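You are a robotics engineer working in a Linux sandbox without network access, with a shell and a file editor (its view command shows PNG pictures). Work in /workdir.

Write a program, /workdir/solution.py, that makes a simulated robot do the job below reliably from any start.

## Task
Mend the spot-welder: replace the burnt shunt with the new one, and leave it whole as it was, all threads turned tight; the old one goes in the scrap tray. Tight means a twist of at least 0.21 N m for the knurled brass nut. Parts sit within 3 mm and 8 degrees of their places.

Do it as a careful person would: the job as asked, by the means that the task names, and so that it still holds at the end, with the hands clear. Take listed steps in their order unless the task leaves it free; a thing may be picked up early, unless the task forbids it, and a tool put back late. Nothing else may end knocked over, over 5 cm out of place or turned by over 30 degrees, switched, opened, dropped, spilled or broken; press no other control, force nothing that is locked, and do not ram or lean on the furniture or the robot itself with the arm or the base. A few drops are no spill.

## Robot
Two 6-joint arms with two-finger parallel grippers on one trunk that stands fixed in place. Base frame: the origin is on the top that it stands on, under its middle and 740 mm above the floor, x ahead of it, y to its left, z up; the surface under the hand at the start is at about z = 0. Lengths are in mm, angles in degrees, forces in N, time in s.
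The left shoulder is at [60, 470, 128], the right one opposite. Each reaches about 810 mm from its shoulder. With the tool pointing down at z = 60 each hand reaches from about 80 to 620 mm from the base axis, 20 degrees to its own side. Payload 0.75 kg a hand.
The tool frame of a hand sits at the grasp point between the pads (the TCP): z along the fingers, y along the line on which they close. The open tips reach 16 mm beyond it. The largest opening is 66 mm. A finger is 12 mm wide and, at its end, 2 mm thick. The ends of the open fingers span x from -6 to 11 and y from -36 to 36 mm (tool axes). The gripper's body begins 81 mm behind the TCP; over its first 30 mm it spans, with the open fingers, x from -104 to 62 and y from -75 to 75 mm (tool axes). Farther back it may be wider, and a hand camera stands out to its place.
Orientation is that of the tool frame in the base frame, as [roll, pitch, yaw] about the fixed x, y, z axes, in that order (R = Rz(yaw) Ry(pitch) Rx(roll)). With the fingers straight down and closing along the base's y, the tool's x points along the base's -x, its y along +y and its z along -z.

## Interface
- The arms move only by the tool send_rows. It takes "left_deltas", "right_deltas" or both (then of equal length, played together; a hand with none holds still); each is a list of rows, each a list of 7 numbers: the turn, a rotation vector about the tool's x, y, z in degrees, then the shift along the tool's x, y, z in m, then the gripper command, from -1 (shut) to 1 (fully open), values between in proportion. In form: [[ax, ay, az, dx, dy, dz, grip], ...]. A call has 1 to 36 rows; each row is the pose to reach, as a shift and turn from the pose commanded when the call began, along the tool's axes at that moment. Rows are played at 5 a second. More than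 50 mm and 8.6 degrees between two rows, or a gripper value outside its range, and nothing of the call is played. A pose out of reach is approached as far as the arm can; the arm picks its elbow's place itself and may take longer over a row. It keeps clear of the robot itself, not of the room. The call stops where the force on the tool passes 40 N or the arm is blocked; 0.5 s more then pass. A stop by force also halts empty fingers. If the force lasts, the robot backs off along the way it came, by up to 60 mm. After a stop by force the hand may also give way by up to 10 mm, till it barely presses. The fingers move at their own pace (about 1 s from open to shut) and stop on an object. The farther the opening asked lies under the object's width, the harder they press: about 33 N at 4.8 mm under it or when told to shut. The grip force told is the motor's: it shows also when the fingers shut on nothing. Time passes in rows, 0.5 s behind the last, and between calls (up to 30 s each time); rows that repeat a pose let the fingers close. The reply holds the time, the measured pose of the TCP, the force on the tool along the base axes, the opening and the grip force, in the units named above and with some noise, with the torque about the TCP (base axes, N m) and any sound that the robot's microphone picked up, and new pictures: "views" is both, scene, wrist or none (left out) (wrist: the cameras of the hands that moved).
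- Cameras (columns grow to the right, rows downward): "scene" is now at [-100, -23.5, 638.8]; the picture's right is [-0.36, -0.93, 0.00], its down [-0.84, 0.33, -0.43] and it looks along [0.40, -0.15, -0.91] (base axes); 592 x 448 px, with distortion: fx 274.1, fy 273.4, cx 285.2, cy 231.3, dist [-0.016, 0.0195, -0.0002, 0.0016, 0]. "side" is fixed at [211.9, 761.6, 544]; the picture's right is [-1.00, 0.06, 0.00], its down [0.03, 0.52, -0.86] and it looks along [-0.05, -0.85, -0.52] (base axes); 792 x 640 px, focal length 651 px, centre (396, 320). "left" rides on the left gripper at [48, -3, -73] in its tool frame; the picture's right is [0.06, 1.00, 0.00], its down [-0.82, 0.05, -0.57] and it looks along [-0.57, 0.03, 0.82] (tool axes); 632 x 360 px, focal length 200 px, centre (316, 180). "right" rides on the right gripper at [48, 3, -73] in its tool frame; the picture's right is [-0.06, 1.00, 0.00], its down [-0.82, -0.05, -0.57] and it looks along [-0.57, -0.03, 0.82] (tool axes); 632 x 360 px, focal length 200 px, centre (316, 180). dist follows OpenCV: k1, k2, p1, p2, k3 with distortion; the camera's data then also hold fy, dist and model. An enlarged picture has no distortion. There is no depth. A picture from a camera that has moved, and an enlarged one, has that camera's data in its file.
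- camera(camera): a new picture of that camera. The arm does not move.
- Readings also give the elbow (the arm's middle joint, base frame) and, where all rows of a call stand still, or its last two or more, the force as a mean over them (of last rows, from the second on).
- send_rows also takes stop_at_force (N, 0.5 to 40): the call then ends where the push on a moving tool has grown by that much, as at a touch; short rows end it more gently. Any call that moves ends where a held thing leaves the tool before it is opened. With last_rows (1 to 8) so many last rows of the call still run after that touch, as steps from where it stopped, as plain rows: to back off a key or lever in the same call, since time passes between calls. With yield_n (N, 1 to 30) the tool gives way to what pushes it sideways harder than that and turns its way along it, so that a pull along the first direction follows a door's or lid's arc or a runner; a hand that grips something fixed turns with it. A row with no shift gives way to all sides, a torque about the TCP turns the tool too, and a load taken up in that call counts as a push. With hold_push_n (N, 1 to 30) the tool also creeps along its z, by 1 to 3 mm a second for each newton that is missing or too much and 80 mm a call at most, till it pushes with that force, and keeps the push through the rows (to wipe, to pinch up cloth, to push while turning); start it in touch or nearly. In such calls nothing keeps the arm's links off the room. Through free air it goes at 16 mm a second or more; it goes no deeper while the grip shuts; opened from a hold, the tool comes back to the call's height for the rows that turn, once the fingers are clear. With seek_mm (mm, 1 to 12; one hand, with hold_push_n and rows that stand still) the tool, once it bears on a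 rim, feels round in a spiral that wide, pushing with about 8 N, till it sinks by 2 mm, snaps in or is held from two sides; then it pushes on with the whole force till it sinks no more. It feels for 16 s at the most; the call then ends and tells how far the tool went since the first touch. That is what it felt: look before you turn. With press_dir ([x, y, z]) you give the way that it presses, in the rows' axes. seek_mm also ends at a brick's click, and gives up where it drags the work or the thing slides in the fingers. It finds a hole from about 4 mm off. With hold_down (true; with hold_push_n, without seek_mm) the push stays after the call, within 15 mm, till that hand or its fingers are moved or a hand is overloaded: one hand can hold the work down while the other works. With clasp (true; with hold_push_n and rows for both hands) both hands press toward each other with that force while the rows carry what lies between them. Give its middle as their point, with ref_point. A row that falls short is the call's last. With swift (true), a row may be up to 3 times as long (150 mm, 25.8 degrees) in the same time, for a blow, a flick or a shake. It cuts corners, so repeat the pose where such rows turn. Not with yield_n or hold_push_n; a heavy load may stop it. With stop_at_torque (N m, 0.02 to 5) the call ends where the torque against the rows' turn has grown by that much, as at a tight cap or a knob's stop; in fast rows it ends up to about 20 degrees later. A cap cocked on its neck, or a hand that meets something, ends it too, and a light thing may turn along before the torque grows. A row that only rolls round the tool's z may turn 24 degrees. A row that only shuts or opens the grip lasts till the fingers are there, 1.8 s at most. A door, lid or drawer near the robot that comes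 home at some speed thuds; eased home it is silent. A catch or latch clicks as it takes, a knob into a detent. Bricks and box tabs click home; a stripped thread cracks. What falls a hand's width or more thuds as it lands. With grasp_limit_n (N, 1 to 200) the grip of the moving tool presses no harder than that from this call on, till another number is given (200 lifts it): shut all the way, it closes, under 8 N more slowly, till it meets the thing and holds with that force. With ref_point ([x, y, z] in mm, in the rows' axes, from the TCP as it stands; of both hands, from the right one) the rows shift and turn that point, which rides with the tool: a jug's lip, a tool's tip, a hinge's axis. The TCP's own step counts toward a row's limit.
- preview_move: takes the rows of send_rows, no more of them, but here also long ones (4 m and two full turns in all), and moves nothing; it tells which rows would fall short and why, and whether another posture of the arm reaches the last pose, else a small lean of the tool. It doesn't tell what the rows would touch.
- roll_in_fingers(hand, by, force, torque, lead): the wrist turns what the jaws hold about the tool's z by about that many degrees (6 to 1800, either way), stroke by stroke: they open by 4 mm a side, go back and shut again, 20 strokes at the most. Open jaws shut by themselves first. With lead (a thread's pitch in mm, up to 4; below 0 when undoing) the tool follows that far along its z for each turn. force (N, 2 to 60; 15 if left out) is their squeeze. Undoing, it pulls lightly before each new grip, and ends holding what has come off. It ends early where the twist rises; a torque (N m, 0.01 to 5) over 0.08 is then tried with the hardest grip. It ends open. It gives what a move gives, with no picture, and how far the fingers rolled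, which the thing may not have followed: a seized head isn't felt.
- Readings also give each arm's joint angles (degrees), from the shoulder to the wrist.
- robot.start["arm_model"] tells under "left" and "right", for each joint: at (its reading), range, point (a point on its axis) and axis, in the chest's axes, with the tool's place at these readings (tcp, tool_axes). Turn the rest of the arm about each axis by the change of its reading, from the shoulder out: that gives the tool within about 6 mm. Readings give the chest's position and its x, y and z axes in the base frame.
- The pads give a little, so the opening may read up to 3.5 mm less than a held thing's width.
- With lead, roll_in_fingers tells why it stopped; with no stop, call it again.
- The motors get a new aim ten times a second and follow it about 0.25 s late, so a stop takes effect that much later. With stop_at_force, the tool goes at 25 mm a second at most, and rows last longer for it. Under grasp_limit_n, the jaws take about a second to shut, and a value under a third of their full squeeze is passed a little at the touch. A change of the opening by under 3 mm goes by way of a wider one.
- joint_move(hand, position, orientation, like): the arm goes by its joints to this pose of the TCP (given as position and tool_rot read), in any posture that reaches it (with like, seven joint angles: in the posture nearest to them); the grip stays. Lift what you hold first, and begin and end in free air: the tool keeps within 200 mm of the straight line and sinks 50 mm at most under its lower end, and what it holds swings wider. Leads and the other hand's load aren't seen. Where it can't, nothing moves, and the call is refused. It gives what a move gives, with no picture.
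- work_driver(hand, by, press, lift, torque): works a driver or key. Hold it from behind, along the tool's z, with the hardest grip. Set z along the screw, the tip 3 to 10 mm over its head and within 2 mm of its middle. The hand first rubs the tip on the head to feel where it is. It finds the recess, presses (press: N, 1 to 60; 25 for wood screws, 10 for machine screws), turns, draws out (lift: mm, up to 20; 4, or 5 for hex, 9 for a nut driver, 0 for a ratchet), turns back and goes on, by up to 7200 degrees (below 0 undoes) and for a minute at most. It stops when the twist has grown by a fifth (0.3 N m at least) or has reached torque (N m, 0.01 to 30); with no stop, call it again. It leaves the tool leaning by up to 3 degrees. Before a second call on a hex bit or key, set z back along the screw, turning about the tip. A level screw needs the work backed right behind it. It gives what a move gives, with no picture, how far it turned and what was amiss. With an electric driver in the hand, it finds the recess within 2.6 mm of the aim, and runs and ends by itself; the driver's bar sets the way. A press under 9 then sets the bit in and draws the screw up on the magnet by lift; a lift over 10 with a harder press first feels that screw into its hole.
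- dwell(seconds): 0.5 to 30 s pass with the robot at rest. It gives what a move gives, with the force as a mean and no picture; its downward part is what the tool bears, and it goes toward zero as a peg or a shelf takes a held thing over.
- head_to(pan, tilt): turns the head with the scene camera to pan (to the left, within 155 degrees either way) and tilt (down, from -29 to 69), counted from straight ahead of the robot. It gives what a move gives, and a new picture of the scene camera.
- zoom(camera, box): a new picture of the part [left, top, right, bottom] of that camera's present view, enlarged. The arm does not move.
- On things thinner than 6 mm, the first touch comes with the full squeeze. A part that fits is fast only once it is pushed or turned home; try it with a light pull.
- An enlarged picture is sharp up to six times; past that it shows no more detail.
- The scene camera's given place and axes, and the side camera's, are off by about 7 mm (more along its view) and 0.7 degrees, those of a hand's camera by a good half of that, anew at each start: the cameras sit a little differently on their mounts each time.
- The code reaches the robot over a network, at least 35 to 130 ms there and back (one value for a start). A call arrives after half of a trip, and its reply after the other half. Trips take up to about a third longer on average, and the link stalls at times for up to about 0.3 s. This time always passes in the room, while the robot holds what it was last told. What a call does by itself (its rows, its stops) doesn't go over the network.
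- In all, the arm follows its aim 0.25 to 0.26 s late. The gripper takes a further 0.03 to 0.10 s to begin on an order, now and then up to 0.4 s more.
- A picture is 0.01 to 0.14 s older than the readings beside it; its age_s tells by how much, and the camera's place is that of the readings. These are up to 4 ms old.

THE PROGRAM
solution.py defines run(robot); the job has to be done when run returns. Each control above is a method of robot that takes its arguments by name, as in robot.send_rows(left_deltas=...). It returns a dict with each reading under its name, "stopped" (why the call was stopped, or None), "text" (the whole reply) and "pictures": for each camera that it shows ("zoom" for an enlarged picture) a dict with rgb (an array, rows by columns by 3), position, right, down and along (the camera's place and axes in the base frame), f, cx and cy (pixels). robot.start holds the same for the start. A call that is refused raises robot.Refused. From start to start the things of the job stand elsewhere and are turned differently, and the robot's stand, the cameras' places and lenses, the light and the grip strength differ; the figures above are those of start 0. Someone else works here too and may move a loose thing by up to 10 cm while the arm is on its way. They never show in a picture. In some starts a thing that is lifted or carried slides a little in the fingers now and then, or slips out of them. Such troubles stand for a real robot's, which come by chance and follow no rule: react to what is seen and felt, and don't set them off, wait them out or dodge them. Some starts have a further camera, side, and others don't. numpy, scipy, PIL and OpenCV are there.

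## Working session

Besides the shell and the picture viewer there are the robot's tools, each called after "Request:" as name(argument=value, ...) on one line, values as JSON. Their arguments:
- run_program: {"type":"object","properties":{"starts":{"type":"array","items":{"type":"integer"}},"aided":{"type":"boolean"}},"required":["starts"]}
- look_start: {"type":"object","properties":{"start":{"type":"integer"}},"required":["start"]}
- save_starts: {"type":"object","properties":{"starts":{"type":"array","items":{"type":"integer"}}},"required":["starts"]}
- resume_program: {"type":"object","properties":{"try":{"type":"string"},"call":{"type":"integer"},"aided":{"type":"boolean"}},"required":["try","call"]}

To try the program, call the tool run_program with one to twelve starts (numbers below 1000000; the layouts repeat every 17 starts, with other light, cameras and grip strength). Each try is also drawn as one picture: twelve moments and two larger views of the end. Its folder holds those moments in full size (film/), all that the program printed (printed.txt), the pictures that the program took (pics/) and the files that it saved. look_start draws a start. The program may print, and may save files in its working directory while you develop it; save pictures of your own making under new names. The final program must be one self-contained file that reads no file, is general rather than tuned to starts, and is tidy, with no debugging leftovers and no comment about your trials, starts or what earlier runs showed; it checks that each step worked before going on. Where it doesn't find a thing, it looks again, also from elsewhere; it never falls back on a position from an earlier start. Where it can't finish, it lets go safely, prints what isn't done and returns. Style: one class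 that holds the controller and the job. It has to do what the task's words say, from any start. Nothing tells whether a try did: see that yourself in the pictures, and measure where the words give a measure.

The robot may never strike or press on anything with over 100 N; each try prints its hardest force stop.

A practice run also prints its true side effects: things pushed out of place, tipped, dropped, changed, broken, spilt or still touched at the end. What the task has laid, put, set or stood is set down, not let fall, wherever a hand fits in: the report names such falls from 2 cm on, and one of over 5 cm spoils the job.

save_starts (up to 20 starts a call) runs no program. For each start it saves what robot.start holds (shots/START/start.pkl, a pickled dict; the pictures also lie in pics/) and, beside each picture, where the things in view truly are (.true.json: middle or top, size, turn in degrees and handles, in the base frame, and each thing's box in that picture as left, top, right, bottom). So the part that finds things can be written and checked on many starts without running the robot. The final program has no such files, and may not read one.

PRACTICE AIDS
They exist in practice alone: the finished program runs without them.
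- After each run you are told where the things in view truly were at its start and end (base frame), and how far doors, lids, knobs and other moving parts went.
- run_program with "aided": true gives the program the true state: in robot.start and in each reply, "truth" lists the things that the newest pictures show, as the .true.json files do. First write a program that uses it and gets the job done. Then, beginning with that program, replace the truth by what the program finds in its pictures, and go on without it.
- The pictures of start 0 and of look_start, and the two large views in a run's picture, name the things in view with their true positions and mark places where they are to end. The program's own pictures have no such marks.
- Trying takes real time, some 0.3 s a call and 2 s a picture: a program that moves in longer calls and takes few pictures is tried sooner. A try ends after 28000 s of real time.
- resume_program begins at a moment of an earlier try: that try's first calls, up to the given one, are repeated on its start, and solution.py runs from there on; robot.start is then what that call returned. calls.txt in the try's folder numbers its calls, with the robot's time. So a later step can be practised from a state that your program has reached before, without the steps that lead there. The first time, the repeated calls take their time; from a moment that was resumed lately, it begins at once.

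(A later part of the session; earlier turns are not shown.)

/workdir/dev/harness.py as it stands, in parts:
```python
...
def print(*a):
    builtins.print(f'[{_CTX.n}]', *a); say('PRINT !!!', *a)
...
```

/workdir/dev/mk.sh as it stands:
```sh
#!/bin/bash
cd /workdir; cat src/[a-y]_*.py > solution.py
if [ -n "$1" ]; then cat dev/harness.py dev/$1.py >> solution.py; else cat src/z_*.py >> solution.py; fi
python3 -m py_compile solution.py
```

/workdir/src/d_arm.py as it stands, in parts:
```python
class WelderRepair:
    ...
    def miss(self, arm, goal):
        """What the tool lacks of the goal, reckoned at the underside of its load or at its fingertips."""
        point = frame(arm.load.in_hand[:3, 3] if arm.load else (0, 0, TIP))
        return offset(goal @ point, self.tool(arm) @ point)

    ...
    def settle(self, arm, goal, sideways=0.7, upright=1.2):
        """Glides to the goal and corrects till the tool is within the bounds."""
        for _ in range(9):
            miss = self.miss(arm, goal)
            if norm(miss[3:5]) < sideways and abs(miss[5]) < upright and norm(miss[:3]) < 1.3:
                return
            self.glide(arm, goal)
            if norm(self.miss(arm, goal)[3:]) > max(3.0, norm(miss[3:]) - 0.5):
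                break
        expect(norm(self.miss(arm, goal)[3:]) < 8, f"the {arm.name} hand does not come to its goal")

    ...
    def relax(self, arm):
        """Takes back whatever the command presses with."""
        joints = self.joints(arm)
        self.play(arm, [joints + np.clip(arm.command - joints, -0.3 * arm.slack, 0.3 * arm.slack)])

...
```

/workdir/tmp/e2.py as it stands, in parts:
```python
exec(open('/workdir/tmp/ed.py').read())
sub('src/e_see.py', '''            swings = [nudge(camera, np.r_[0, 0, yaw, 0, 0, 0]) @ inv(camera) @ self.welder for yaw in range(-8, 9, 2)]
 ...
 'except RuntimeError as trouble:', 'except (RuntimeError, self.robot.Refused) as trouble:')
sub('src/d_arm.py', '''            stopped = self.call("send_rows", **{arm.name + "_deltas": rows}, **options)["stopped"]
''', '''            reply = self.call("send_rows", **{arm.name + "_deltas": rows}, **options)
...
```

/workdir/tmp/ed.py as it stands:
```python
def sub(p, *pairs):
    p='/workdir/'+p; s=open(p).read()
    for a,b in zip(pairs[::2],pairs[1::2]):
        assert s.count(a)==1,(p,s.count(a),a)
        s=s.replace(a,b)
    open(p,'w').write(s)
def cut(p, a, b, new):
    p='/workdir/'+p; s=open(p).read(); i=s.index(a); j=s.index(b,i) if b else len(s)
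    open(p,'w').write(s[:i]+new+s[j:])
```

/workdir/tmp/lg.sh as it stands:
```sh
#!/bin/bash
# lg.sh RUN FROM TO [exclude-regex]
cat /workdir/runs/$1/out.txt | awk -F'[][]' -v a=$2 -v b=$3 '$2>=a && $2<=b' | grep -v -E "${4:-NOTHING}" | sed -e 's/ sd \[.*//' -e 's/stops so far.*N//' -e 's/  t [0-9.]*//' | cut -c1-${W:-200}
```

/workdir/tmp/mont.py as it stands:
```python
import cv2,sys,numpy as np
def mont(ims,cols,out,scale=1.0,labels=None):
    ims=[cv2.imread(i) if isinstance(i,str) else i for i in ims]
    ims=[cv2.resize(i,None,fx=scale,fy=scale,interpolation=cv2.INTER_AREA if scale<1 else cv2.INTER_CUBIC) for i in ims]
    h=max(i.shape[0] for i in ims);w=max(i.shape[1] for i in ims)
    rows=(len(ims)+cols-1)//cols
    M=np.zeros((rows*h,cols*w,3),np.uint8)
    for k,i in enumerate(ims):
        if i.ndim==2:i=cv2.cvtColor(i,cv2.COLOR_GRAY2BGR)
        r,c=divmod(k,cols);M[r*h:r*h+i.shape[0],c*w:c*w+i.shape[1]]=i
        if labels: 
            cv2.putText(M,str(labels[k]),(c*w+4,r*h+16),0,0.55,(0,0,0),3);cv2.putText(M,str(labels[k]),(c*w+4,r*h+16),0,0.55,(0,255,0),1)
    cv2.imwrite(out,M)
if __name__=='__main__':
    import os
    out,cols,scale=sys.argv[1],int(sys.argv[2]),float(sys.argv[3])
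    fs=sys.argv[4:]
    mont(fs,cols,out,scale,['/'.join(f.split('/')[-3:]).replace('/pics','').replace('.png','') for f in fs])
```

```bash
cd /workdir; cp -r src src_v025; W=200 tmp/lg.sh 025_start116 267 274 'fit .* sight'; echo; W=200 tmp/lg.sh 025_start117 326 337 'fit .* sight'; python3 tmp/sm.py 025_start116 274 380 'merits'
```

```text
[267] fit 109 look_at share 0.78 146 moved [ 0.01 -0. 0.03 2. -0. -0. ]
[267] === look_at scrap tray True [ 45.58 -355.34 -0.01] 90.5 tilt 0
[268] R swing<travel [ 18.7 -19.2 150.9] z [ 0.4 18.4] F [-2.4, -7.1, -1.5] Tz 0.04 w 37.0 0.1 q6 155.0 
[269] R swing<travel [ 4.4 -5.4 147. ] z [-0.1 18.9] F [-2.1, -7.8, -2.3] Tz 0.05 w 37.0 0.0 q6 159.3 
[270] R relax<set_grip [ 4. -5.5 146.9] z [-0.1 18.9] F [0.0, -0.5, 1.0] Tz 0.02 w 37.0 0.1 q6 159.3 
[271] R set_grip<lift_off [ 3.9 -5.5 146.7] z [-0.2 18.9] F [-0.5, -0.4, 0.9] Tz 0.07 w 42.9 0.1 q6 159.3 
[273] R glide<settle [ 2.2 -4.8 133.1] z [ 0.3 19.3] F [0.6, 1.7, 2.5] Tz 0.05 w 42.9 0.1 q6 159.5 
[274] R glide<settle [ 1. -2.3 121.2] z [-0.2 19. ] F [-1.0, -2.9, -0.3] Tz -0.08 w 42.9 0.0 q6 158.5 
[274] PRINT !!! Starting the step over, as the right hand does not come to its goal.
[274] >>> find burnt shunt

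[326] L glide<settle [-193.4 217.6 33.3] z [0. 0.1] F [-1.4, -1.3, 2.3] Tz -0.05 w 64.8 0.0 q6 120.9 
[327] L relax<set_grip [-193.4 217.6 33.3] z [0. 0.1] F [-1.0, -1.4, -1.3] Tz -0.13 w 64.8 0.1 q6 120.9 
[328] truth new shunt [71.0, 258.0, 26.0] yaw 123.0 tilt 0 [0.0, 51.0]
[328] L set_grip<close_on [-193.3 217.6 33.3] z [0. 0.1] F [-0.1, -1.0, -0.6] Tz 0.06 w 49.6 32.4 q6 120.8 
[329] truth new shunt [72.0, 259.0, 51.0] yaw 124.0 tilt 0 [25.0, 76.0]
[329] L glide<pick_up [-192.9 217.9 58.5] z [ 0.1 -0.2] F [-0.3, -0.4, -7.6] Tz -0.01 w 49.6 33.0 q6 121.2 
[329] === pick_up new shunt None [-192.79 217.52 2.03] 33.7 tilt 0
[330] truth new shunt [72.0, 258.0, 51.0] yaw 124.0 tilt 0 [25.0, 76.0]
[330] fit 129 check_hold share 0.91 182 moved [ 0.07 0.29 0. -0.03 0.5 -0.33]
[330] fit 130 check_hold share 0.91 183 moved [ 0.07 0.31 0.01 -0.03 0.52 -0.36]
[330] === check_hold left None [-0.58 0.07 31.55] [-0.18 0.28 -0.04]
[331] truth new shunt [71.0, 259.0, 141.0] yaw 124.0 tilt 0 [115.0, 167.0]
[331] L glide<travel [-193.9 218.3 149.6] z [ 0.1 -0.1] F [-1.3, 0.9, -5.8] Tz 0.01 w 49.6 33.5 q6 122.0 
[332] truth new shunt [261.0, 40.0, 140.0] yaw 91.0 tilt 1 [113.0, 167.0]
[332] L swing<travel [ -3.1 0.2 145.8] z [-0.5 0.6] F [-4.2, 7.5, -5.1] Tz 0.07 w 49.6 32.5 q6 65.9 
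[334] truth new shunt [261.0, 39.0, 140.0] yaw 91.0 tilt 1 [113.0, 166.0]
[335] fit 133 check_hold share 0.94 189 moved [ 0.11 -0.03 0.03 -0.05 0.02 -0.03]
[335] fit 134 check_hold share 0.94 190 moved [ 0.12 -0.03 0.03 -0.05 0.03 -0.03]
[335] === check_hold left None [-0.53 0.09 31.58] [-0.29 0.25 -0.07]
[336] truth new shunt [261.0, 41.0, 125.0] yaw 90.0 tilt 1 [98.0, 151.0]
[336] L glide<settle [ -1.9 -0.4 130.8] z [-0.4 0.5] F [1.1, -4.5, -0.8] Tz 0.06 w 49.6 32.4 q6 65.2 
[337] truth new shunt [263.0, 41.0, 119.0] yaw 90.0 tilt 0 [92.0, 145.0]
[337] L glide<settle [ -0.6 0.3 124.7] z [0.1 0.3] F [4.4, -11.1, -2.7] Tz 0.07 w 49.6 32.9 q6 65.2 
[337] PRINT !!! Starting the step over, as the left hand does not come to its goal.
[274] RETRY the right hand does not come to its goal.
[274] >>> find burnt shunt | pressure collar [101.0, 266.0, 6.0] yaw -100.0 tilt 0 [0.0, 11.0]
[282] merits 583 t0 [ 0 0 88] 581 t0 [ 0 0 88] 576 t0 [ 0 0 88] 268 t23 [-9 0 86] #112 0.93 314
[282] recognise burnt shunt True [-3 -0 68] -179 tilt 0 m583 t0 #112 0.93 314
[344] look_at burnt shunt True [ 40 -354 4] 90 tilt 0 #131 0.98 326
[344] >>> see_through put_on new shunt
  grasp True w 50 open 65 cost -1 slant 0 left 0 q [ 14 -20 151 -2 48 11] 0.3s
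[351] !!! look_at new shunt False [ 18 391 0] -1 tilt 0 #134 0.10 29
[351] RETRY the new shunt is not where it was.
[351] >>> find new shunt | new shunt [272.0, 375.0, 26.0] yaw 91.0 tilt 0 [0.0, 51.0]
[367] merits 592 t0 [ 58 335 26] 592 t0 [ 57 335 26] 499 t0 [ 58 335 26] 369 t1 [ 51 327 36] #135 0.98 325
[367] recognise new shunt True [ 58 335 0] -178 tilt 0 m592 t0 #135 0.98 325
  grasp True w 50 open 65 cost -1 slant 0 left 0 q [ 25 -8 141 -2 47 -155] 0.4s
[374] look_at new shunt True [ 58 335 1 ] -178 tilt 0 #138 0.85 284
[377] look_at new shunt True [ 58 335 0] -178 tilt 0 #139 0.86 248
```

```bash
cd /workdir && cat > tmp/t19.py <<'EOF'
import re, glob, numpy as np, sys
Z, F = [], []
for f in sorted(glob.glob('/workdir/runs/%s/out.txt' % sys.argv[1])):
    prev = None
    for l in open(f):
        m = re.match(r'\[(\d+)\] ([LR]) (\S+) .*? t [\d.]+ \[(.*?)\] z .* F \[(.*?)\]', l)
        if not m:
            if ' fit ' in l: prev = None
            continue
        p = np.array(m[4].split(), float); force = np.array(m[5].split(','), float)
        if m[3] == 'glide<settle':
            F.append((round(np.linalg.norm(force)), f.split('/')[-2][-3:], m[1]))
            if prev is not None: Z.append((round(p[2] - prev[2], 1), f.split('/')[-2][-3:], m[1], m[2], int(p[2])))
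            prev = p
        else: prev = None
print(len(Z), *['%s@%s/%s%s:%s' % z for z in sorted(Z) if -24 < z[0] < -4.5]); print(len(F), *['%s@%s/%s' % z for z in sorted(F)[-12:]])
EOF
python3 tmp/t19.py '02[245]_*'
```

```text
776 -16.7@108/364L:32 -11.9@116/274R:121 -11.2@rt1/347L:128 -6.7@106/525R:107 -6.7@108/410L:127 -6.3@102/326L:128 -6.1@117/337L:124 -6.0@133/449R:111 -5.5@134/510R:101
1662 12@103/347 12@112/425 12@117/337 13@103/349 13@103/352 14@103/348 14@103/350 14@111/379 14@111/383 15@106/297 16@rt1/353 20@106/298
```

```bash
cd /workdir && W=170 tmp/lg.sh 022_start1 342 353 'fit '; echo;  W=170 tmp/lg.sh 025_start134 506 513 'fit '; grep -E "^ *27[2-4] " runs/025_start116/calls.txt | cut -c1-900
```

```text
[342] truth new shunt [268.0, -61.0, 140.0] yaw 90.0 tilt 4 [113.0, 167.0]
[342] L swing<travel [ 4.3 0.3 148.4] z [22.9 -0.3] F [-0.6, 5.4, -3.9] Tz -0.05 w 49.6 33.1 q6 73.6 
[345] === check_hold left None [12.82 0.2 32.54] [-0.47 19.72 -0.13]
[346] truth new shunt [266.0, -60.0, 130.0] yaw 90.0 tilt 1 [104.0, 156.0]
[346] L glide<settle [ 3.3 -0.6 139.8] z [20.2 -0. ] F [-1.0, 1.5, -1.3] Tz 0.07 w 49.6 32.3 q6 73.2 
[347] truth new shunt [263.0, -59.0, 119.0] yaw 90.0 tilt 1 [92.0, 146.0]
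[347] L glide<settle [ 0.7 0.3 128.6] z [19.3 0.3] F [1.0, -7.1, -1.2] Tz 0.06 w 49.6 32.0 q6 73.2 
[348] truth new shunt [262.0, -60.0, 118.0] yaw 90.0 tilt 1 [91.0, 144.0]
[348] L glide<settle [ 0.3 -0.3 127.3] z [19.2 0. ] F [1.5, -9.3, -3.7] Tz 0.0 w 49.6 33.1 q6 73.2 
[349] truth new shunt [262.0, -60.0, 121.0] yaw 90.0 tilt 1 [95.0, 147.0]
[349] L glide<settle [ 0.5 -0.5 130.9] z [19.1 -0.1] F [0.2, 0.5, -7.1] Tz 0.05 w 49.6 32.8 q6 73.2 
[350] truth new shunt [263.0, -60.0, 121.0] yaw 90.0 tilt 0 [95.0, 147.0]
[350] L glide<settle [ 0.6 -0.6 131.3] z [19.2 -0.1] F [1.1, -5.9, -5.1] Tz 0.05 w 49.6 32.2 q6 73.1 
[351] truth new shunt [262.0, -59.0, 123.0] yaw 90.0 tilt 1 [97.0, 149.0]
[351] L glide<settle [ 0.3 0.3 132.7] z [19.1 -0. ] F [1.2, -5.4, -4.6] Tz 0.04 w 49.6 33.0 q6 73.1 
[352] truth new shunt [263.0, -59.0, 124.0] yaw 90.0 tilt 1 [98.0, 151.0]
[352] L glide<settle [ 0.4 0.9 133.9] z [19.2 0.1] F [0.2, 0.2, -7.1] Tz -0.08 w 49.6 32.9 q6 73.1 
[353] truth new shunt [263.0, -61.0, 128.0] yaw 90.0 tilt 0 [101.0, 154.0]
[353] L glide<settle [ 0.9 -1.1 137.3] z [19.5 -0.8] F [3.9, -14.9, -2.4] Tz 0.01 w 49.6 32.8 q6 73.1 

[506] R set_grip<let_go [ -0.2 -63.9 105.3] z [-0.1 0.5] F [1.3, 3.4, 1.1] Tz -0.06 w 40.6 0.1 q6 161.4 
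[507] R urge<regrip [ -0.5 -65.3 103.7] z [-0.1 0.2] F [1.1, 2.5, 1.0] Tz -0.05 w 40.6 0.1 q6 -161.4 
[508] R glide<settle [ -0.7 -65.7 104.2] z [-0.2 0.1] F [0.8, 0.7, -3.1] Tz 0.01 w 40.6 0.0 q6 -161.7 
[509] R glide<settle [ 1. -63.8 107.3] z [0.2 0.6] F [-1.0, -2.9, -2.0] Tz 0.05 w 40.6 0.0 q6 -161.4 
[510] R glide<settle [ -0.3 -67.1 101.8] z [ 0. -0.1] F [4.3, 7.4, 0.2] Tz 0.02 w 40.6 0.1 q6 -161.4 
[511] R relax<set_grip [ -0. -66.3 101.6] z [0.2 0.2] F [3.4, 7.2, -0.2] Tz 0.01 w 40.6 0.0 q6 -161.4 
[512] R set_grip<close_on [ -0.3 -65.9 101.5] z [0. 0.3] F [3.6, 8.4, 0.9] Tz -0.01 w 29.0 32.8 q6 -161.4 
[513] truth knurled brass nut [263.0, -25.0, 92.0] yaw 83.0 tilt 0 [84.0, 101.0]
[513] R urge<screw_down {'stop_at_torque': 0.25} t 864.9 [ -0.2 -65.3 100.7] z [0.3 0.5] F [3.7, 7.7, 0.5] Tz 0.07 w 29.0 33.4 q6 161.7 
272 524.4 s zoom
273 526.0 s send_rows
274 527.1 s send_rows
```

```bash
cd /workdir && cat > tmp/e3.py <<'EOF'
exec(open('/workdir/tmp/ed.py').read())
sub('src/d_arm.py', '''            if norm(self.miss(arm, goal)[3:]) > max(3.0, norm(miss[3:]) - 0.5):
                break
''', '''            if norm(self.state[arm.name + "_ft_force"]) > 20:
                self.relax(arm)
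                break
''', 'till the tool is within the bounds."""', 'till the tool is within the bounds or presses on something."""')
EOF
python3 tmp/e3.py; dev/mk.sh exp22
```

```text
(no output)
```

Request:
run_program(starts=[123,124,128,136,137,138], aided=true)

```text
start 123: the program ran to its end; ended at 1409 s after 673 calls; force stops 0; side effects: gun nut0 on the floor; picture: runs/026_start123/film.png
truly, at the start (base frame, mm): new shunt middle [318.0, 439.0, 26.0], turned 50.0 degrees; pressure collar middle [163.0, 105.0, 74.0], turned -90.0 degrees; pressure collar middle [163.0, -25.0, 74.0], turned -90.0 degrees; knurled brass nut middle [163.0, 105.0, 88.0], turned -90.0 degrees; knurled brass nut middle [163.0, -25.0, 88.0], turned -90.0 degrees; burnt shunt middle [163.0, 40.0, 88.0], turned -90.0 degrees; scrap tray top [203.0, -315.0, 4.0], turned -90.0 degrees; mug middle [488.0, -430.0, 48.0], turned 50.0 degrees; leaflet middle [470.0, -4.0, 133.0], turned -83.0 degrees; scrap tray middle [203.0, -315.0, 15.0], turned -90.0 degrees; dust mask middle [488.0, 510.0, 32.0], turned -70.0 degrees
truly, at the end (base frame, mm): new shunt middle [318.0, 439.0, 26.0], turned 50.0 degrees; pressure collar middle [50.0, 189.0, 6.0], turned -89.0 degrees; pressure collar middle [49.0, -154.0, 6.0], turned -90.0 degrees; knurled brass nut middle [501.0, 466.0, -725.0], turned 31.0 degrees; knurled brass nut middle [229.0, -538.0, 9.0], turned -92.0 degrees; burnt shunt middle [176.0, 46.0, 103.0], turned -83.0 degrees; scrap tray top [203.0, -315.0, 4.0], turned -90.0 degrees; mug middle [488.0, -430.0, 48.0], turned 50.0 degrees; dust mask middle [488.0, 510.0, 32.0], turned -70.0 degrees; scrap tray middle [203.0, -315.0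, 15.0], turned -90.0 degrees
[112] Starting the step over, as the left nut is not where it was.
[138] Starting the step over, as there is no room on the bench.
[141] Starting the step over, as there is no room on the bench.
[144] Starting the step over, as there is no room on the bench.
[147] Starting the step over, as there is no room on the bench.
[150] FAILED left nut there is no room on the bench
[251] Starting the step over, as the right hand does not come to its goal.
[357] Starting the step over, as the right nut is not where it was.
[376] Starting the step over, as the right nut is not where it was.
[393] Starting the step over, as the right nut is not where it was.
[410] Starting the step over, as the right nut is not where it was.
[428] FAILED right nut the right nut is not where it was
[658] Starting the step over, as the right hand cannot reach its goal.
[660] Starting the step over, as the right hand cannot reach its goal.
[662] Starting the step over, as the right hand cannot reach its goal.
[664] Starting the step over, as the right hand cannot reach its goal.
[666] FAILED burnt shunt the right hand cannot reach its goal

start 124: the program ran to its end; ended at 1172 s after 634 calls; force stops 0; side effects: none; picture: runs/026_start124/film.png
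truly, at the start (base frame, mm): new shunt middle [279.0, 409.0, 26.0], turned -159.0 degrees; pressure collar middle [213.0, 105.0, 74.0], turned -90.0 degrees; pressure collar middle [213.0, -25.0, 74.0], turned -90.0 degrees; knurled brass nut middle [213.0, 105.0, 88.0], turned -90.0 degrees; knurled brass nut middle [213.0, -25.0, 88.0], turned -90.0 degrees; burnt shunt middle [213.0, 40.0, 88.0], turned -90.0 degrees; scrap tray top [253.0, -315.0, 4.0], turned -90.0 degrees; leaflet middle [521.0, 115.0, 133.0], turned -101.0 degrees; scrap tray middle [253.0, -315.0, 15.0], turned -90.0 degrees; dust mask middle [538.0, 510.0, 32.0], turned -70.0 degrees; mug middle [538.0, -430.0, 48.0], turned 50.0 degrees
truly, at the end (base frame, mm): new shunt middle [214.0, 39.0, 88.0], turned -90.0 degrees; pressure collar middle [100.0, 269.0, 6.0], turned -98.0 degrees; pressure collar middle [2.0, -168.0, 6.0], turned 112.0 degrees; knurled brass nut middle [95.0, 189.0, 9.0], turned 152.0 degrees; knurled brass nut middle [119.0, -126.0, 9.0], turned -51.0 degrees; burnt shunt middle [254.0, -313.0, 30.0], turned 0.0 degrees; scrap tray top [253.0, -315.0, 4.0], turned -90.0 degrees; scrap tray middle [253.0, -315.0, 15.0], turned -90.0 degrees; mug middle [538.0, -430.0, 48.0], turned 50.0 degrees; dust mask middle [538.0, 510.0, 32.0], turned -70.0 degrees

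start 128: the program ran to its end; ended at 1789 s after 802 calls; force stops 0; side effects: none; picture: runs/026_start128/film.png
truly, at the start (base frame, mm): new shunt middle [101.0, 249.0, 26.0], turned -121.0 degrees; pressure collar middle [263.0, 55.0, 74.0], turned -90.0 degrees; pressure collar middle [263.0, -75.0, 74.0], turned -90.0 degrees; knurled brass nut middle [263.0, 55.0, 88.0], turned -90.0 degrees; knurled brass nut middle [263.0, -75.0, 88.0], turned -90.0 degrees; burnt shunt middle [263.0, -10.0, 88.0], turned -90.0 degrees; scrap tray top [303.0, -365.0, 4.0], turned -90.0 degrees; leaflet middle [570.0, -118.0, 133.0], turned -88.0 degrees; scrap tray middle [303.0, -365.0, 15.0], turned -90.0 degrees
truly, at the end (base frame, mm): new shunt middle [263.0, -9.0, 88.0], turned -90.0 degrees; pressure collar middle [96.0, 126.0, 6.0], turned 33.0 degrees; pressure collar middle [118.0, -123.0, 6.0], turned 117.0 degrees; knurled brass nut middle [121.0, 202.0, 9.0], turned -109.0 degrees; knurled brass nut middle [106.0, -200.0, 9.0], turned 152.0 degrees; burnt shunt middle [306.0, -364.0, 30.0], turned -179.0 degrees; scrap tray top [303.0, -365.0, 4.0], turned -90.0 degrees; scrap tray middle [303.0, -365.0, 15.0], turned -90.0 degrees; mug middle [588.0, -480.0, 48.0], turned 50.0 degrees; dust mask middle [588.0, 460.0, 32.0], turned -70.0 degrees
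[113] Starting the step over, as the left nut is not where it was.
[130] Starting the step over, as the left nut is not where it was.
[147] Starting the step over, as the left nut is not where it was.
[164] Starting the step over, as the left nut is not where it was.
[180] FAILED left nut the left nut is not where it was
[431] Starting the step over, as the left collar is not where it was.
[615] Starting the step over, as the left hand met something.
[637] Starting the step over, as the left hand met something.
[658] Starting the step over, as the left hand met something.

start 136: the program ran to its end; ended at 2195 s after 1172 calls; force stops 0; side effects: none; picture: runs/026_start136/film.png
truly, at the start (base frame, mm): new shunt middle [88.0, 121.0, 26.0], turned -96.0 degrees; pressure collar middle [263.0, 105.0, 74.0], turned -90.0 degrees; pressure collar middle [263.0, -25.0, 74.0], turned -90.0 degrees; knurled brass nut middle [263.0, 105.0, 88.0], turned -90.0 degrees; knurled brass nut middle [263.0, -25.0, 88.0], turned -90.0 degrees; burnt shunt middle [263.0, 40.0, 88.0], turned -90.0 degrees; scrap tray top [303.0, -315.0, 4.0], turned -90.0 degrees; scrap tray middle [303.0, -315.0, 15.0], turned -90.0 degrees; leaflet middle [578.0, -45.0, 133.0], turned -103.0 degrees; mug middle [588.0, -430.0, 48.0], turned 50.0 degrees
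truly, at the end (base frame, mm): new shunt middle [263.0, 40.0, 88.0], turned -90.0 degrees; pressure collar middle [296.0, 135.0, 23.0], turned -82.0 degrees; pressure collar middle [151.0, -108.0, 6.0], turned -88.0 degrees; knurled brass nut middle [759.0, 269.0, 15.0], turned -33.0 degrees; knurled brass nut middle [81.0, -149.0, 9.0], turned -106.0 degrees; burnt shunt middle [304.0, -316.0, 30.0], turned 5.0 degrees; scrap tray top [303.0, -325.0, 4.0], turned -85.0 degrees; scrap tray middle [303.0, -325.0, 15.0], turned -85.0 degrees; mug middle [588.0, -430.0, 48.0], turned 50.0 degrees; dust mask middle [588.0, 510.0, 32.0], turned -70.0 degrees
[213] Starting the step over, as the left nut is not where it was.
[253] Starting the step over, as the left nut is not where it was.
[270] Starting the step over, as the left nut is not where it was.
[299] Starting the step over, as the fingers missed the left nut.
[318] Starting the step over, as the left nut is not where it was.
[333] FAILED left nut the left nut is not where it was
[722] Starting the step over, as the left collar is not where it was.
[762] Starting the step over, as the left collar is not where it was.
[798] Starting the step over, as the fingers missed the left collar.
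[833] Starting the step over, as the left collar is out of reach.
[858] Starting the step over, as the left collar is not where it was.
[892] Starting the step over, as the left collar is out of reach.
[933] Starting the step over, as the left collar is not where it was.
[959] FAILED left collar the left collar is not where it was

start 137: the program ran to its end; ended at 1675 s after 808 calls; force stops 0; side effects: none; picture: runs/026_start137/film.png
truly, at the start (base frame, mm): new shunt middle [377.0, 236.0, 26.0], turned -43.0 degrees; pressure collar middle [263.0, 5.0, 74.0], turned -90.0 degrees; pressure collar middle [263.0, -125.0, 74.0], turned -90.0 degrees; knurled brass nut middle [263.0, 5.0, 88.0], turned -90.0 degrees; knurled brass nut middle [263.0, -125.0, 88.0], turned -90.0 degrees; burnt shunt middle [263.0, -60.0, 88.0], turned -90.0 degrees; scrap tray top [303.0, -415.0, 4.0], turned -90.0 degrees; scrap tray middle [303.0, -415.0, 15.0], turned -90.0 degrees; leaflet middle [568.0, -105.0, 133.0], turned -94.0 degrees
truly, at the end (base frame, mm): new shunt middle [263.0, -61.0, 88.0], turned 90.0 degrees; pressure collar middle [150.0, 170.0, 6.0], turned -92.0 degrees; pressure collar middle [115.0, -270.0, 6.0], turned -176.0 degrees; knurled brass nut middle [141.0, 91.0, 9.0], turned 72.0 degrees; knurled brass nut middle [143.0, -197.0, 9.0], turned 11.0 degrees; burnt shunt middle [307.0, -412.0, 30.0], turned 0.0 degrees; scrap tray top [303.0, -415.0, 4.0], turned -90.0 degrees; scrap tray middle [303.0, -415.0, 15.0], turned -90.0 degrees; mug middle [588.0, -530.0, 48.0], turned 50.0 degrees; dust mask middle [588.0, 410.0, 32.0], turned -70.0 degrees

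start 138: the program ran to its end; ended at 1387 s after 669 calls; force stops 0; side effects: none; picture: runs/026_start138/film.png
truly, at the start (base frame, mm): new shunt middle [282.0, 305.0, 26.0], turned -151.0 degrees; pressure collar middle [263.0, 5.0, 74.0], turned -90.0 degrees; pressure collar middle [263.0, -125.0, 74.0], turned -90.0 degrees; knurled brass nut middle [263.0, 5.0, 88.0], turned -90.0 degrees; knurled brass nut middle [263.0, -125.0, 88.0], turned -90.0 degrees; burnt shunt middle [263.0, -60.0, 88.0], turned -90.0 degrees; scrap tray top [303.0, -415.0, 4.0], turned -90.0 degrees; leaflet middle [575.0, 37.0, 133.0], turned -103.0 degrees; scrap tray middle [303.0, -415.0, 15.0], turned -90.0 degrees
truly, at the end (base frame, mm): new shunt middle [263.0, -60.0, 88.0], turned -90.0 degrees; pressure collar middle [150.0, 87.0, 6.0], turned -105.0 degrees; pressure collar middle [148.0, -238.0, 6.0], turned -89.0 degrees; knurled brass nut middle [207.0, -328.0, 15.0], turned -96.0 degrees; knurled brass nut middle [140.0, -156.0, 9.0], turned 153.0 degrees; burnt shunt middle [304.0, -415.0, 30.0], turned 0.0 degrees; scrap tray top [303.0, -415.0, 4.0], turned -90.0 degrees; scrap tray middle [303.0, -415.0, 15.0], turned -90.0 degrees; mug middle [588.0, -530.0, 48.0], turned 50.0 degrees; dust mask middle [588.0, 410.0, 32.0], turned -70.0 degrees
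[108] Starting the step over, as the left nut is out of reach.
[118] Starting the step over, as the left nut is out of reach.
[128] Starting the step over, as the left nut is out of reach.
[138] Starting the step over, as the left nut is out of reach.
[148] FAILED left nut the left nut is out of reach
[512] Starting the step over, as the right hand does not come to its goal.
```

```bash
cd /workdir; s() { echo "--- $1"; python3 tmp/sm.py 026_start$1 $2 $3 $4| sed -e 's/ q \[.*//' -e 's/ [0-9.]*s$//'; }; s 123 60 150; s 123 195 380; s 123 630 660;  s 128 80 135; s 128 590 660 'met|stopped'
```

```text
--- 123
[99] >>> find left nut | knurled brass nut [163.0, 105.0, 95.0] yaw 11.0 tilt 0 [86.0, 103.0]
[106] recognise left nut True [15 71 87] 9 tilt 54 m161 t0 #66 0.89 116
  grasp False w 29 open 44 cost 90 slant 11 left 0
[112] !!! look_at left nut False [15 71 87] -144 tilt 54 #69 0.27 41
[112] RETRY the left nut is not where it was.
[112] >>> find left nut | same
[119] recognise left nut True [15 71 87] 9 tilt 54 m162 t0 #70 0.89 116
  grasp False w 29 open 44 cost 93 slant 11 left 8
[125] look_at left nut True [15 71 87 ] 33 tilt 54 #73 0.44 56
[128] look_at left nut True [14 70 87] 33 tilt 54 #74 0.36 44
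[138] RETRY there is no room on the bench.
[141] RETRY there is no room on the bench.
[144] RETRY there is no room on the bench.
[147] RETRY there is no room on the bench.
[150] PRINT !!! FAILED left nut there is no room on the bench
--- 123
[223] >>> find right nut | knurled brass nut [175.0, -158.0, 19.0] yaw 15.0 tilt 180 [10.0, 27.0]
[234] recognise right nut True [ 11 -198 27] 159 tilt 180 m194 t179 #92 0.90 144
  grasp False w 29 open 44 cost 283 slant 45 left 89
[240] look_at right nut True [ 11 -198 27] -35 tilt 180 #95 0.90 142
[249] look_at right nut True [ 11 -198 27] -35 tilt 180 #96 0.90 140
[251] RETRY the right hand does not come to its goal.
[251] >>> find right nut | same
[264] recognise right nut True [ 11 -198 27 ] -178 tilt 180 m192 t179 #97 0.90 144
  grasp False w 29 open 44 cost 299 slant 45 left 98
[270] look_at right nut True [ 9 -201 32] -133 tilt 180 #100 0.77 123
[275] look_at right nut True [ 9 -200 30] -133 tilt 180 #101 0.77 118
[281] free_place right  [-187 -207 16] tilt 97
[298] >>> find right nut | knurled brass nut [-30.0, -157.0, 15.0] yaw -129.0 tilt 90 [-6.0, 36.0]
[308] recognise right nut True [-187 -203 14] 49 tilt 90 m98 t89 #110 0.51 80
  grasp False w 29 open 44 cost 130 slant 23 left 31
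[314] look_at right nut True [-186 -204 14] -130 tilt 90 #113 0.64 92
[318] look_at right nut True [-187 -204 15 ] -130 tilt 90 #114 0.73 96
[325] free_place right  [ 66 -581 4] tilt 30
[340] >>> find right nut | knurled brass nut [229.0, -538.0, 9.0] yaw -92.0 tilt 0 [0.0, 17.0]
[351] recognise right nut True [ 76 -595 15 ] 29 tilt 90 m127 t89 #123 0.63 85
  grasp False w 29 open 44 cost 147 slant 28 left 31
[357] !!! look_at right nut False [ 76 -595 15 ] 29 tilt 90 #126 0.21 30
[357] RETRY the right nut is not where it was.
[357] >>> find right nut | same
[367] recognise right nut True [ 58 -566 15] -149 tilt 90 m120 t90 #127 0.48 79
  grasp False w 29 open 44 cost 95 slant 30 left 23
[373] look_at right nut True [ 60 -566 15] -149 tilt 90 #130 0.43 58
[376] !!! look_at right nut False [ 60 -566 15] -149 tilt 90 #131 0.16 20
[376] RETRY the right nut is not where it was.
[376] >>> find right nut | same
--- 123
[636] recognise burnt shunt True [-1 -0 89] -180 tilt 17 m538 t17 #195 0.93 314
  grasp True w 30 open 45 cost 16 slant 17 left 0
[644] look_at burnt shunt True [ 3 0 79] -0 tilt 17 #199 0.96 275
[650] look_at burnt shunt True [ 3 0 79] -0 tilt 17 #200 0.98 248
[658] RETRY the right hand cannot reach its goal.
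[660] RETRY the right hand cannot reach its goal.
--- 128
[98] >>> find left nut | knurled brass nut [263.0, 55.0, 95.0] yaw 24.0 tilt 0 [86.0, 103.0]
[106] recognise left nut True [ -0 65 109] -175 tilt 180 m170 t0 #66 0.94 125
  grasp False w 29 open 44 cost 254 slant 52 left 82
[113] !!! look_at left nut False [ -0 65 109] -10 tilt 180 #69 0.58 93
[113] RETRY the left nut is not where it was.
[113] >>> find left nut | same
[123] recognise left nut True [ -0 65 109] -174 tilt 180 m168 t0 #70 0.93 123
  grasp False w 29 open 44 cost 263 slant 52 left 90
[130] !!! look_at left nut False [ -0 65 109] 141 tilt 180 #73 0.47 72
[130] RETRY the left nut is not where it was.
[130] >>> find left nut | same
--- 128
[596] >>> find new shunt | new shunt [62.0, 271.0, 15.0] yaw -121.0 tilt 90 [0.0, 30.0]
[607] recognise new shunt True [-179 268 15] -35 tilt 90 m448 t90 #181 0.98 333
  grasp False w 50 open 65 cost 106 slant 45 left 8
[613] look_at new shunt True [-179 267 15] 144 tilt 90 #184 0.90 298
[615] RETRY the left hand met something.
[615] >>> find new shunt | same
[628] recognise new shunt True [-179 268 15] -34 tilt 90 m450 t90 #185 0.98 333
  grasp False w 50 open 65 cost 116 slant 38 left 7
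[635] look_at new shunt True [-180 267 15] -34 tilt 90 #188 0.88 301
[637] RETRY the left hand met something.
[637] >>> find new shunt | same
[651] recognise new shunt True [-179 268 15 ] -37 tilt 90 m452 t90 #189 0.98 333
  grasp False w 50 open 65 cost 176 slant 53 left 0
[657] look_at new shunt True [-179 266 15] 143 tilt 90 #192 0.92 306
[658] RETRY the left hand met something.
[658] >>> find new shunt | same
```

```bash
cd /workdir; W=190 tmp/lg.sh 026_start123 637 661 'fit |truth|relax|set_grip' | tail -14; echo; grep -h "out of reach, appr" runs/026_start128/out.txt | sed -e 's/ F \[.*q6/ q6/' -e 's/hand out of reach, approached as far as the arm can//' | cut -c1-200 | head -5; python3 tmp/sm.py 026_start128 600 680 | grep grasp; echo; grep -h -A1 "fit .* look_on_stud" runs/02[3456]_*/out.txt | grep -v '^--' | awk '/ fit /{s=$6} /look_on_stud (left|right|burnt|new)/{print $5, $6, s}' | sort -k1,1 -k3,3n | awk '{k=$1" "$2; n[k]++; if (n[k]<=9) a[k]=a[k]" "$3; last[k]=$3} END{for (k in a) print k, n[k], a[k], "...", last[k]}'
```

```text
[649] R call<glide [ 20. 5.2 151.1] z [-13.3 10. ] F [-3.6, -8.0, -1.8] Tz -0.02 w 45.0 0.0 q6 163.2 
[650] === look_at right burnt shunt True [ 3.26 0.37 79.86] -0.0 tilt 17
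[651] R call<glide [ 15.3 6.4 130.9] z [-13.7 9.7] F [0.8, 0.8, 2.1] Tz -0.04 w 45.0 0.1 q6 162.7 
[652] R call<glide [ 14.7 6.8 131. ] z [-13.9 9.8] F [0.5, -1.0, 0.2] Tz 0.05 w 45.0 0.0 q6 162.5 
[653] R call<glide [ 15. 7.7 130.9] z [-13.8 10. ] F [-0.4, -0.1, 0.5] Tz 0.11 w 45.0 0.1 q6 162.6 
[654] R call<glide [ 15.4 6.8 130.7] z [-13.7 9.8] F [-2.3, -7.6, -0.4] Tz 0.04 w 45.0 0.0 q6 162.9 
[657] R call<glide [ 16.5 6.4 149.3] z [-13.8 9.3] F [-1.7, 2.1, -8.0] Tz 0.01 w 29.9 32.9 q6 163.5 
[657] === pick_up burnt shunt None [ 3.26 0.37 79.86] -0.0 tilt 17
[658] === check_hold right None [-14.29 0.71 50.93] [ 14.51 -15.77 -89.56]
[658] PRINT !!! Starting the step over, as the right hand cannot reach its goal.
[659] === look_at scrap tray True [ 43.84 -355.52 0.01] 89.0 tilt 0
[660] === check_hold right None [-14.24 0.73 50.94] [ 14.37 -15.74 -89.56]
[660] PRINT !!! Starting the step over, as the right hand cannot reach its goal.
[661] === look_at scrap tray True [ 43.04 -355.48 0.02] 89.0 tilt 0

[615] L call<glide  t 1243.5 [-231. 296.8 53.3] z [ 34.6 -21.2] q6 142.5  left : row 1 (row 1: the arm would meet the robot's body; short by 7.0 mm and 0.0 degrees)
[637] L call<glide  t 1344.7 [-225.3 294.9 46.1] z [ 29.7 -18.4] q6 -46.0  left : row 3 (row 3: the arm would meet the robot's body; short by 8.0 mm and 0.0 degrees)
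[658] L call<glide  t 1448.5 [-232. 298.7 62.8] z [ 39.4 -23.8] q6 149.0  left : row 2 (row 2: the arm would meet the robot's body; short by 5.0 mm and 1.0 degrees)
  grasp False w 50 open 65 cost 106 slant 45 left 8 q [136 -2 155 -56 54 148] 0.2s
  grasp False w 50 open 65 cost 116 slant 38 left 7 q [131 -6 155 -51 49 -41] 0.3s
  grasp False w 50 open 65 cost 176 slant 53 left 0 q [141 4 155 -58 60 157] 0.2s
  grasp False w 50 open 65 cost 196 slant 8 left 45 q [ 98 -14 150 -11 39 73] 0.5s

collar True 36  0.53 0.53 0.55 0.55 0.56 0.56 0.57 0.58 0.58 ... 0.82
collar False 5  0.06 0.08 0.09 0.12 0.15 ... 0.15
shunt False 2  0.20 0.25 ... 0.25
nut True 101  0.54 0.55 0.56 0.59 0.59 0.59 0.59 0.60 0.60 ... 0.88
shunt True 20  0.86 0.86 0.87 0.87 0.88 0.89 0.90 0.90 0.91 ... 0.94
nut False 6  0.18 0.21 0.22 0.23 0.26 0.30 ... 0.30
```

```bash
cd /workdir && s() { echo "--- $1"; python3 tmp/sm.py 026_start$1 $2 $3 $4| sed -e 's/ q \[.*//' -e 's/ [0-9.]*s$//'; }; s 136 90 300 | grep -v '!!! look_at' | head -24; s 138 480 540; W=170 tmp/lg.sh 026_start138 506 512 'fit '; W=170 tmp/lg.sh 026_start123 241 251 'fit '
```

```text
--- 136
[95] >>> find left nut | knurled brass nut [195.0, 263.0, 9.0] yaw 64.0 tilt 180 [0.0, 17.0]
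[105] recognise left nut True [-68 223 17] -152 tilt 180 m186 t179 #66 0.88 143
  grasp False w 29 open 44 cost 300 slant 45 left 98
[111] look_at left nut True [-70 225 18] 162 tilt 180 #69 0.78 124
[114] look_at left nut True [-70 225 17] 162 tilt 180 #70 0.72 110
[122] free_place left  [-221 200 17] tilt 101
[136] >>> find left nut | knurled brass nut [36.0, 241.0, 15.0] yaw 89.0 tilt 90 [-3.0, 33.0]
[147] recognise left nut True [-219 200 14] -91 tilt 90 m103 t90 #79 0.54 84
  grasp False w 29 open 44 cost 99 slant 31 left 23
[153] look_at left nut True [-217 200 14] -91 tilt 90 #82 0.67 89
[156] look_at left nut True [-217 200 15] -91 tilt 90 #83 0.68 88
[164] free_place left  [-69 299 3] tilt 22
[170] >>> find left nut | knurled brass nut [708.0, 302.0, 15.0] yaw -33.0 tilt 90 [-6.0, 36.0]
[200] recognise left nut True [35 80 73] 93 tilt 90 m65 t89 #97 0.33 42
  grasp False w 29 open 37 cost 180 slant 13 left 36
[207] look_at left nut True [26 88 73] 92 tilt 90 #100 0.36 52
  grasp False w 29 open 37 cost 162 slant 16 left 29
[213] RETRY the left nut is not where it was.
[213] >>> find left nut | knurled brass nut [759.0, 269.0, 15.0] yaw -33.0 tilt 90 [0.0, 30.0]
[242] recognise left nut True [ 19 111 82] -175 tilt 90 m77 t90 #115 0.68 108
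  grasp False w 29 open 44 cost 107 slant 24 left 22
[248] look_at left nut True [ 40 111 83] 7 tilt 90 #118 0.57 89
[253] RETRY the left nut is not where it was.
--- 138
[480] recognise burnt shunt True [17 3 70] 167 tilt 51 m382 t50 #143 0.77 261
  grasp True w 30 open 38 cost 74 slant 50 left 0
[487] look_at burnt shunt True [20 3 66] -13 tilt 51 #147 0.88 195
  grasp True w 30 open 45 cost 49 slant 50 left 0
[493] look_at burnt shunt True [20 2 66] -13 tilt 51 #150 0.89 201
  grasp True w 30 open 45 cost 49 slant 50 left 0
[499] look_at burnt shunt True [20 2 66] -13 tilt 51 #153 0.89 203
[502] look_at burnt shunt True [19 3 66] -13 tilt 51 #154 0.95 112
[512] RETRY the right hand does not come to its goal.
[512] >>> find burnt shunt | burnt shunt [303.0, -56.0, 83.0] yaw -93.0 tilt 51 [42.0, 123.0]
[530] recognise burnt shunt True [15 4 72] -13 tilt 45 m384 t44 #155 0.74 252
  grasp True w 50 open 65 cost 21 slant 22 left 0
[537] look_at burnt shunt True [20 3 65] -13 tilt 45 #159 0.72 225
  grasp True w 30 open 45 cost 44 slant 44 left 0
[506] R call<glide [ 68.3 -1.5 106.3] z [-40. 17.1] F [5.3, -7.4, 11.9] Tz 0.01 w 44.4 0.0 q6 -32.0 
[507] R call<glide [ 68.4 -1.5 106.3] z [-40.1 17. ] F [3.3, -8.7, 14.2] Tz -0.05 w 44.2 0.2 q6 -32.0 
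[508] R call<glide [ 68.2 -1.5 106.4] z [-39.8 17.3] F [13.6, -0.4, 13.8] Tz 0.1 w 44.4 0.0 q6 -32.1 
[509] R call<glide [ 68.3 -1.5 106.2] z [-39.9 17.3] F [3.0, -10.8, 15.1] Tz -0.04 w 44.0 0.1 q6 -32.1 
[510] R call<glide [ 68.4 -1.5 106.2] z [-40.1 17.1] F [7.6, -7.1, 16.8] Tz 0.0 w 44.0 0.0 q6 -32.1 
[511] R call<glide [ 68.1 -1.5 106.3] z [-39.6 17.6] F [13.3, -3.8, 16.1] Tz 0.1 w 44.4 0.0 q6 -32.1 
[512] R call<relax [ 68. -1.4 106.5] z [-39.6 17.5] F [0.8, -8.0, 6.7] Tz -0.03 w 44.7 0.1 q6 -32.1 
[512] PRINT !!! Starting the step over, as the right hand does not come to its goal.
[512] >>> find burnt shunt
[241] R call<glide [ -23.2 -173.4 57. ] z [ 33.4 -23.2] F [0.8, 0.4, 2.8] Tz 0.03 w 45.0 0.0 q6 -35.3 
[242] R call<glide [ -16.4 -175. 42.9] z [ 33.5 -21.1] F [-3.2, 6.2, 13.3] Tz 0.15 w 45.0 0.1 q6 -34.0 
[243] R call<glide [ -12.7 -179. 41.8] z [ 33.3 -21.6] F [-4.1, 4.0, 14.2] Tz 0.26 w 45.0 0.0 q6 -34.0 
[244] R call<glide [ -12.2 -180. 41.3] z [ 33.2 -21.8] F [-3.6, -3.6, 15.4] Tz 0.48 w 45.0 0.1 q6 -34.0 
[245] R call<glide [ -12.1 -181. 41.4] z [ 33.2 -22.3] F [-4.9, -4.8, 18.1] Tz 0.61 w 45.0 0.0 q6 -34.0 
[246] R call<glide [ -12.2 -181.2 41.3] z [ 33.1 -22.4] F [-5.4, -2.5, 18.3] Tz 0.65 w 45.0 0.0 q6 -34.0 
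[247] R call<glide [ -12.1 -181.5 41.6] z [ 33.1 -22.6] F [-5.9, -6.0, 20.5] Tz 0.79 w 45.0 0.0 q6 -34.0 
[248] R call<relax [ -12. -181.5 42. ] z [ 33.1 -22.6] F [-1.9, -3.2, 13.2] Tz 0.53 w 45.0 0.1 q6 -34.2 
[249] === look_at right right nut True [ 11.99 -198.24 27.25] -35.5 tilt 180
[250] R call<glide [ -8.8 -176.3 34.3] z [ 33.3 -20. ] F [-8.5, 3.4, 33.7] Tz 1.15 w 45.0 0.1 q6 -33.9 
[251] R call<relax [ -8.7 -177.1 35.6] z [ 33.2 -20.1] F [-5.9, -5.3, 22.6] Tz 1.22 w 45.0 0.0 q6 -34.1 
[251] PRINT !!! Starting the step over, as the right hand does not come to its goal.
[251] >>> find right nut
```

```bash
cd /workdir && W=200 tmp/lg.sh 026_start136 160 171 'fit '; ls runs/026_start123/ | grep -E "n2(39|40|49)"; python3 tmp/mont.py tmp/m.jpg 2 1.0 runs/026_start123/fit094_0* runs/026_start123/fit096_0* 
```

```text
[160] L call<relax [-228.8 199.8 22.5] z [28.6 5.5] F [-2.7, -3.8, -1.1] Tz 0.0 w 45.1 0.1 q6 129.4 
[161] L call<set_grip [-228.3 200.4 23.1] z [28.8 5.7] F [-0.5, -0.9, 0.5] Tz -0.01 w 28.6 32.7 q6 129.4 
[162] truth knurled brass nut [27.0, 239.0, 37.0] yaw 89.0 tilt 90 [19.0, 56.0]
[162] L call<glide [-237.2 197.6 45.3] z [28.6 5.9] F [1.1, 0.5, -4.6] Tz 0.0 w 28.6 32.6 q6 127.8 
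[162] === pick_up left nut None [-217.58 200.6 15.17] -91.9 tilt 90
[163] truth knurled brass nut [27.0, 238.0, 37.0] yaw 89.0 tilt 90 [19.0, 56.0]
[163] === check_hold left None [-5.28 0.04 12.15] [ 0.06 -59.47 -0.16]
[164] truth knurled brass nut [27.0, 238.0, 38.0] yaw 89.0 tilt 90 [19.0, 56.0]
[164] === free_place left  [-69.19 299.37 3.29] tilt 22 q [ 12. 2. 145. 33. 63. 28.]
[165] truth knurled brass nut [15.0, 237.0, 58.0] yaw 89.0 tilt 90 [39.0, 76.0]
[165] L call<glide [-249.6 195.3 66.1] z [28.7 6. ] F [1.1, 0.1, -4.9] Tz -0.06 w 28.6 33.1 q6 127.2 
[166] truth knurled brass nut [14.0, 238.0, 141.0] yaw 89.0 tilt 90 [123.0, 160.0]
[166] L call<glide [-250. 196.8 149.1] z [28.7 6.3] F [0.7, -0.5, -4.6] Tz 0.01 w 28.6 33.1 q6 120.4 
[167] truth knurled brass nut [189.0, 336.0, 143.0] yaw 150.0 tilt 22 [128.0, 158.0]
[167] L call<swing [-68.1 298.1 148.6] z [-27.4 -22. ] F [3.9, -1.9, 0.1] Tz -0.02 w 28.6 32.9 q6 45.0 
[168] truth knurled brass nut [492.0, 442.0, 15.0] yaw 147.0 tilt 90 [-6.0, 36.0]
[168] L call<glide [-72. 296.6 89.6] z [-28.4 -22.6] F [-1.2, 0.5, -2.4] Tz 0.02 w 0.0 21.1 q6 38.0 stopped in row 9 (left hand): the held thing left the tool; the commanded pose is now the measured o
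[169] truth knurled brass nut [588.0, 379.0, 15.0] yaw 147.0 tilt 90 [-6.0, 36.0]
[169] L call<relax [-72. 296.6 89.8] z [-28.4 -22.6] F [-0.5, -0.3, -4.1] Tz 0.04 w 0.0 20.6 q6 38.0 
[170] truth knurled brass nut [708.0, 302.0, 15.0] yaw -33.0 tilt 90 [-6.0, 36.0]
[170] L call<set_grip [-71.5 297.5 90.5] z [-28.2 -22.3] F [-0.6, 0.3, -4.1] Tz 0.01 w 10.1 0.2 q6 38.3 
[170] Starting the step over, as the left nut slipped from the fingers.
[170] >>> find left nut
[171] truth knurled brass nut [711.0, 300.0, 15.0] yaw -33.0 tilt 90 [-6.0, 36.0]
fit093_0_n239_sight.jpg
fit094_0_n239_sight.jpg
fit095_0_n240_look_at.jpg
fit096_0_n249_look_at.jpg
```

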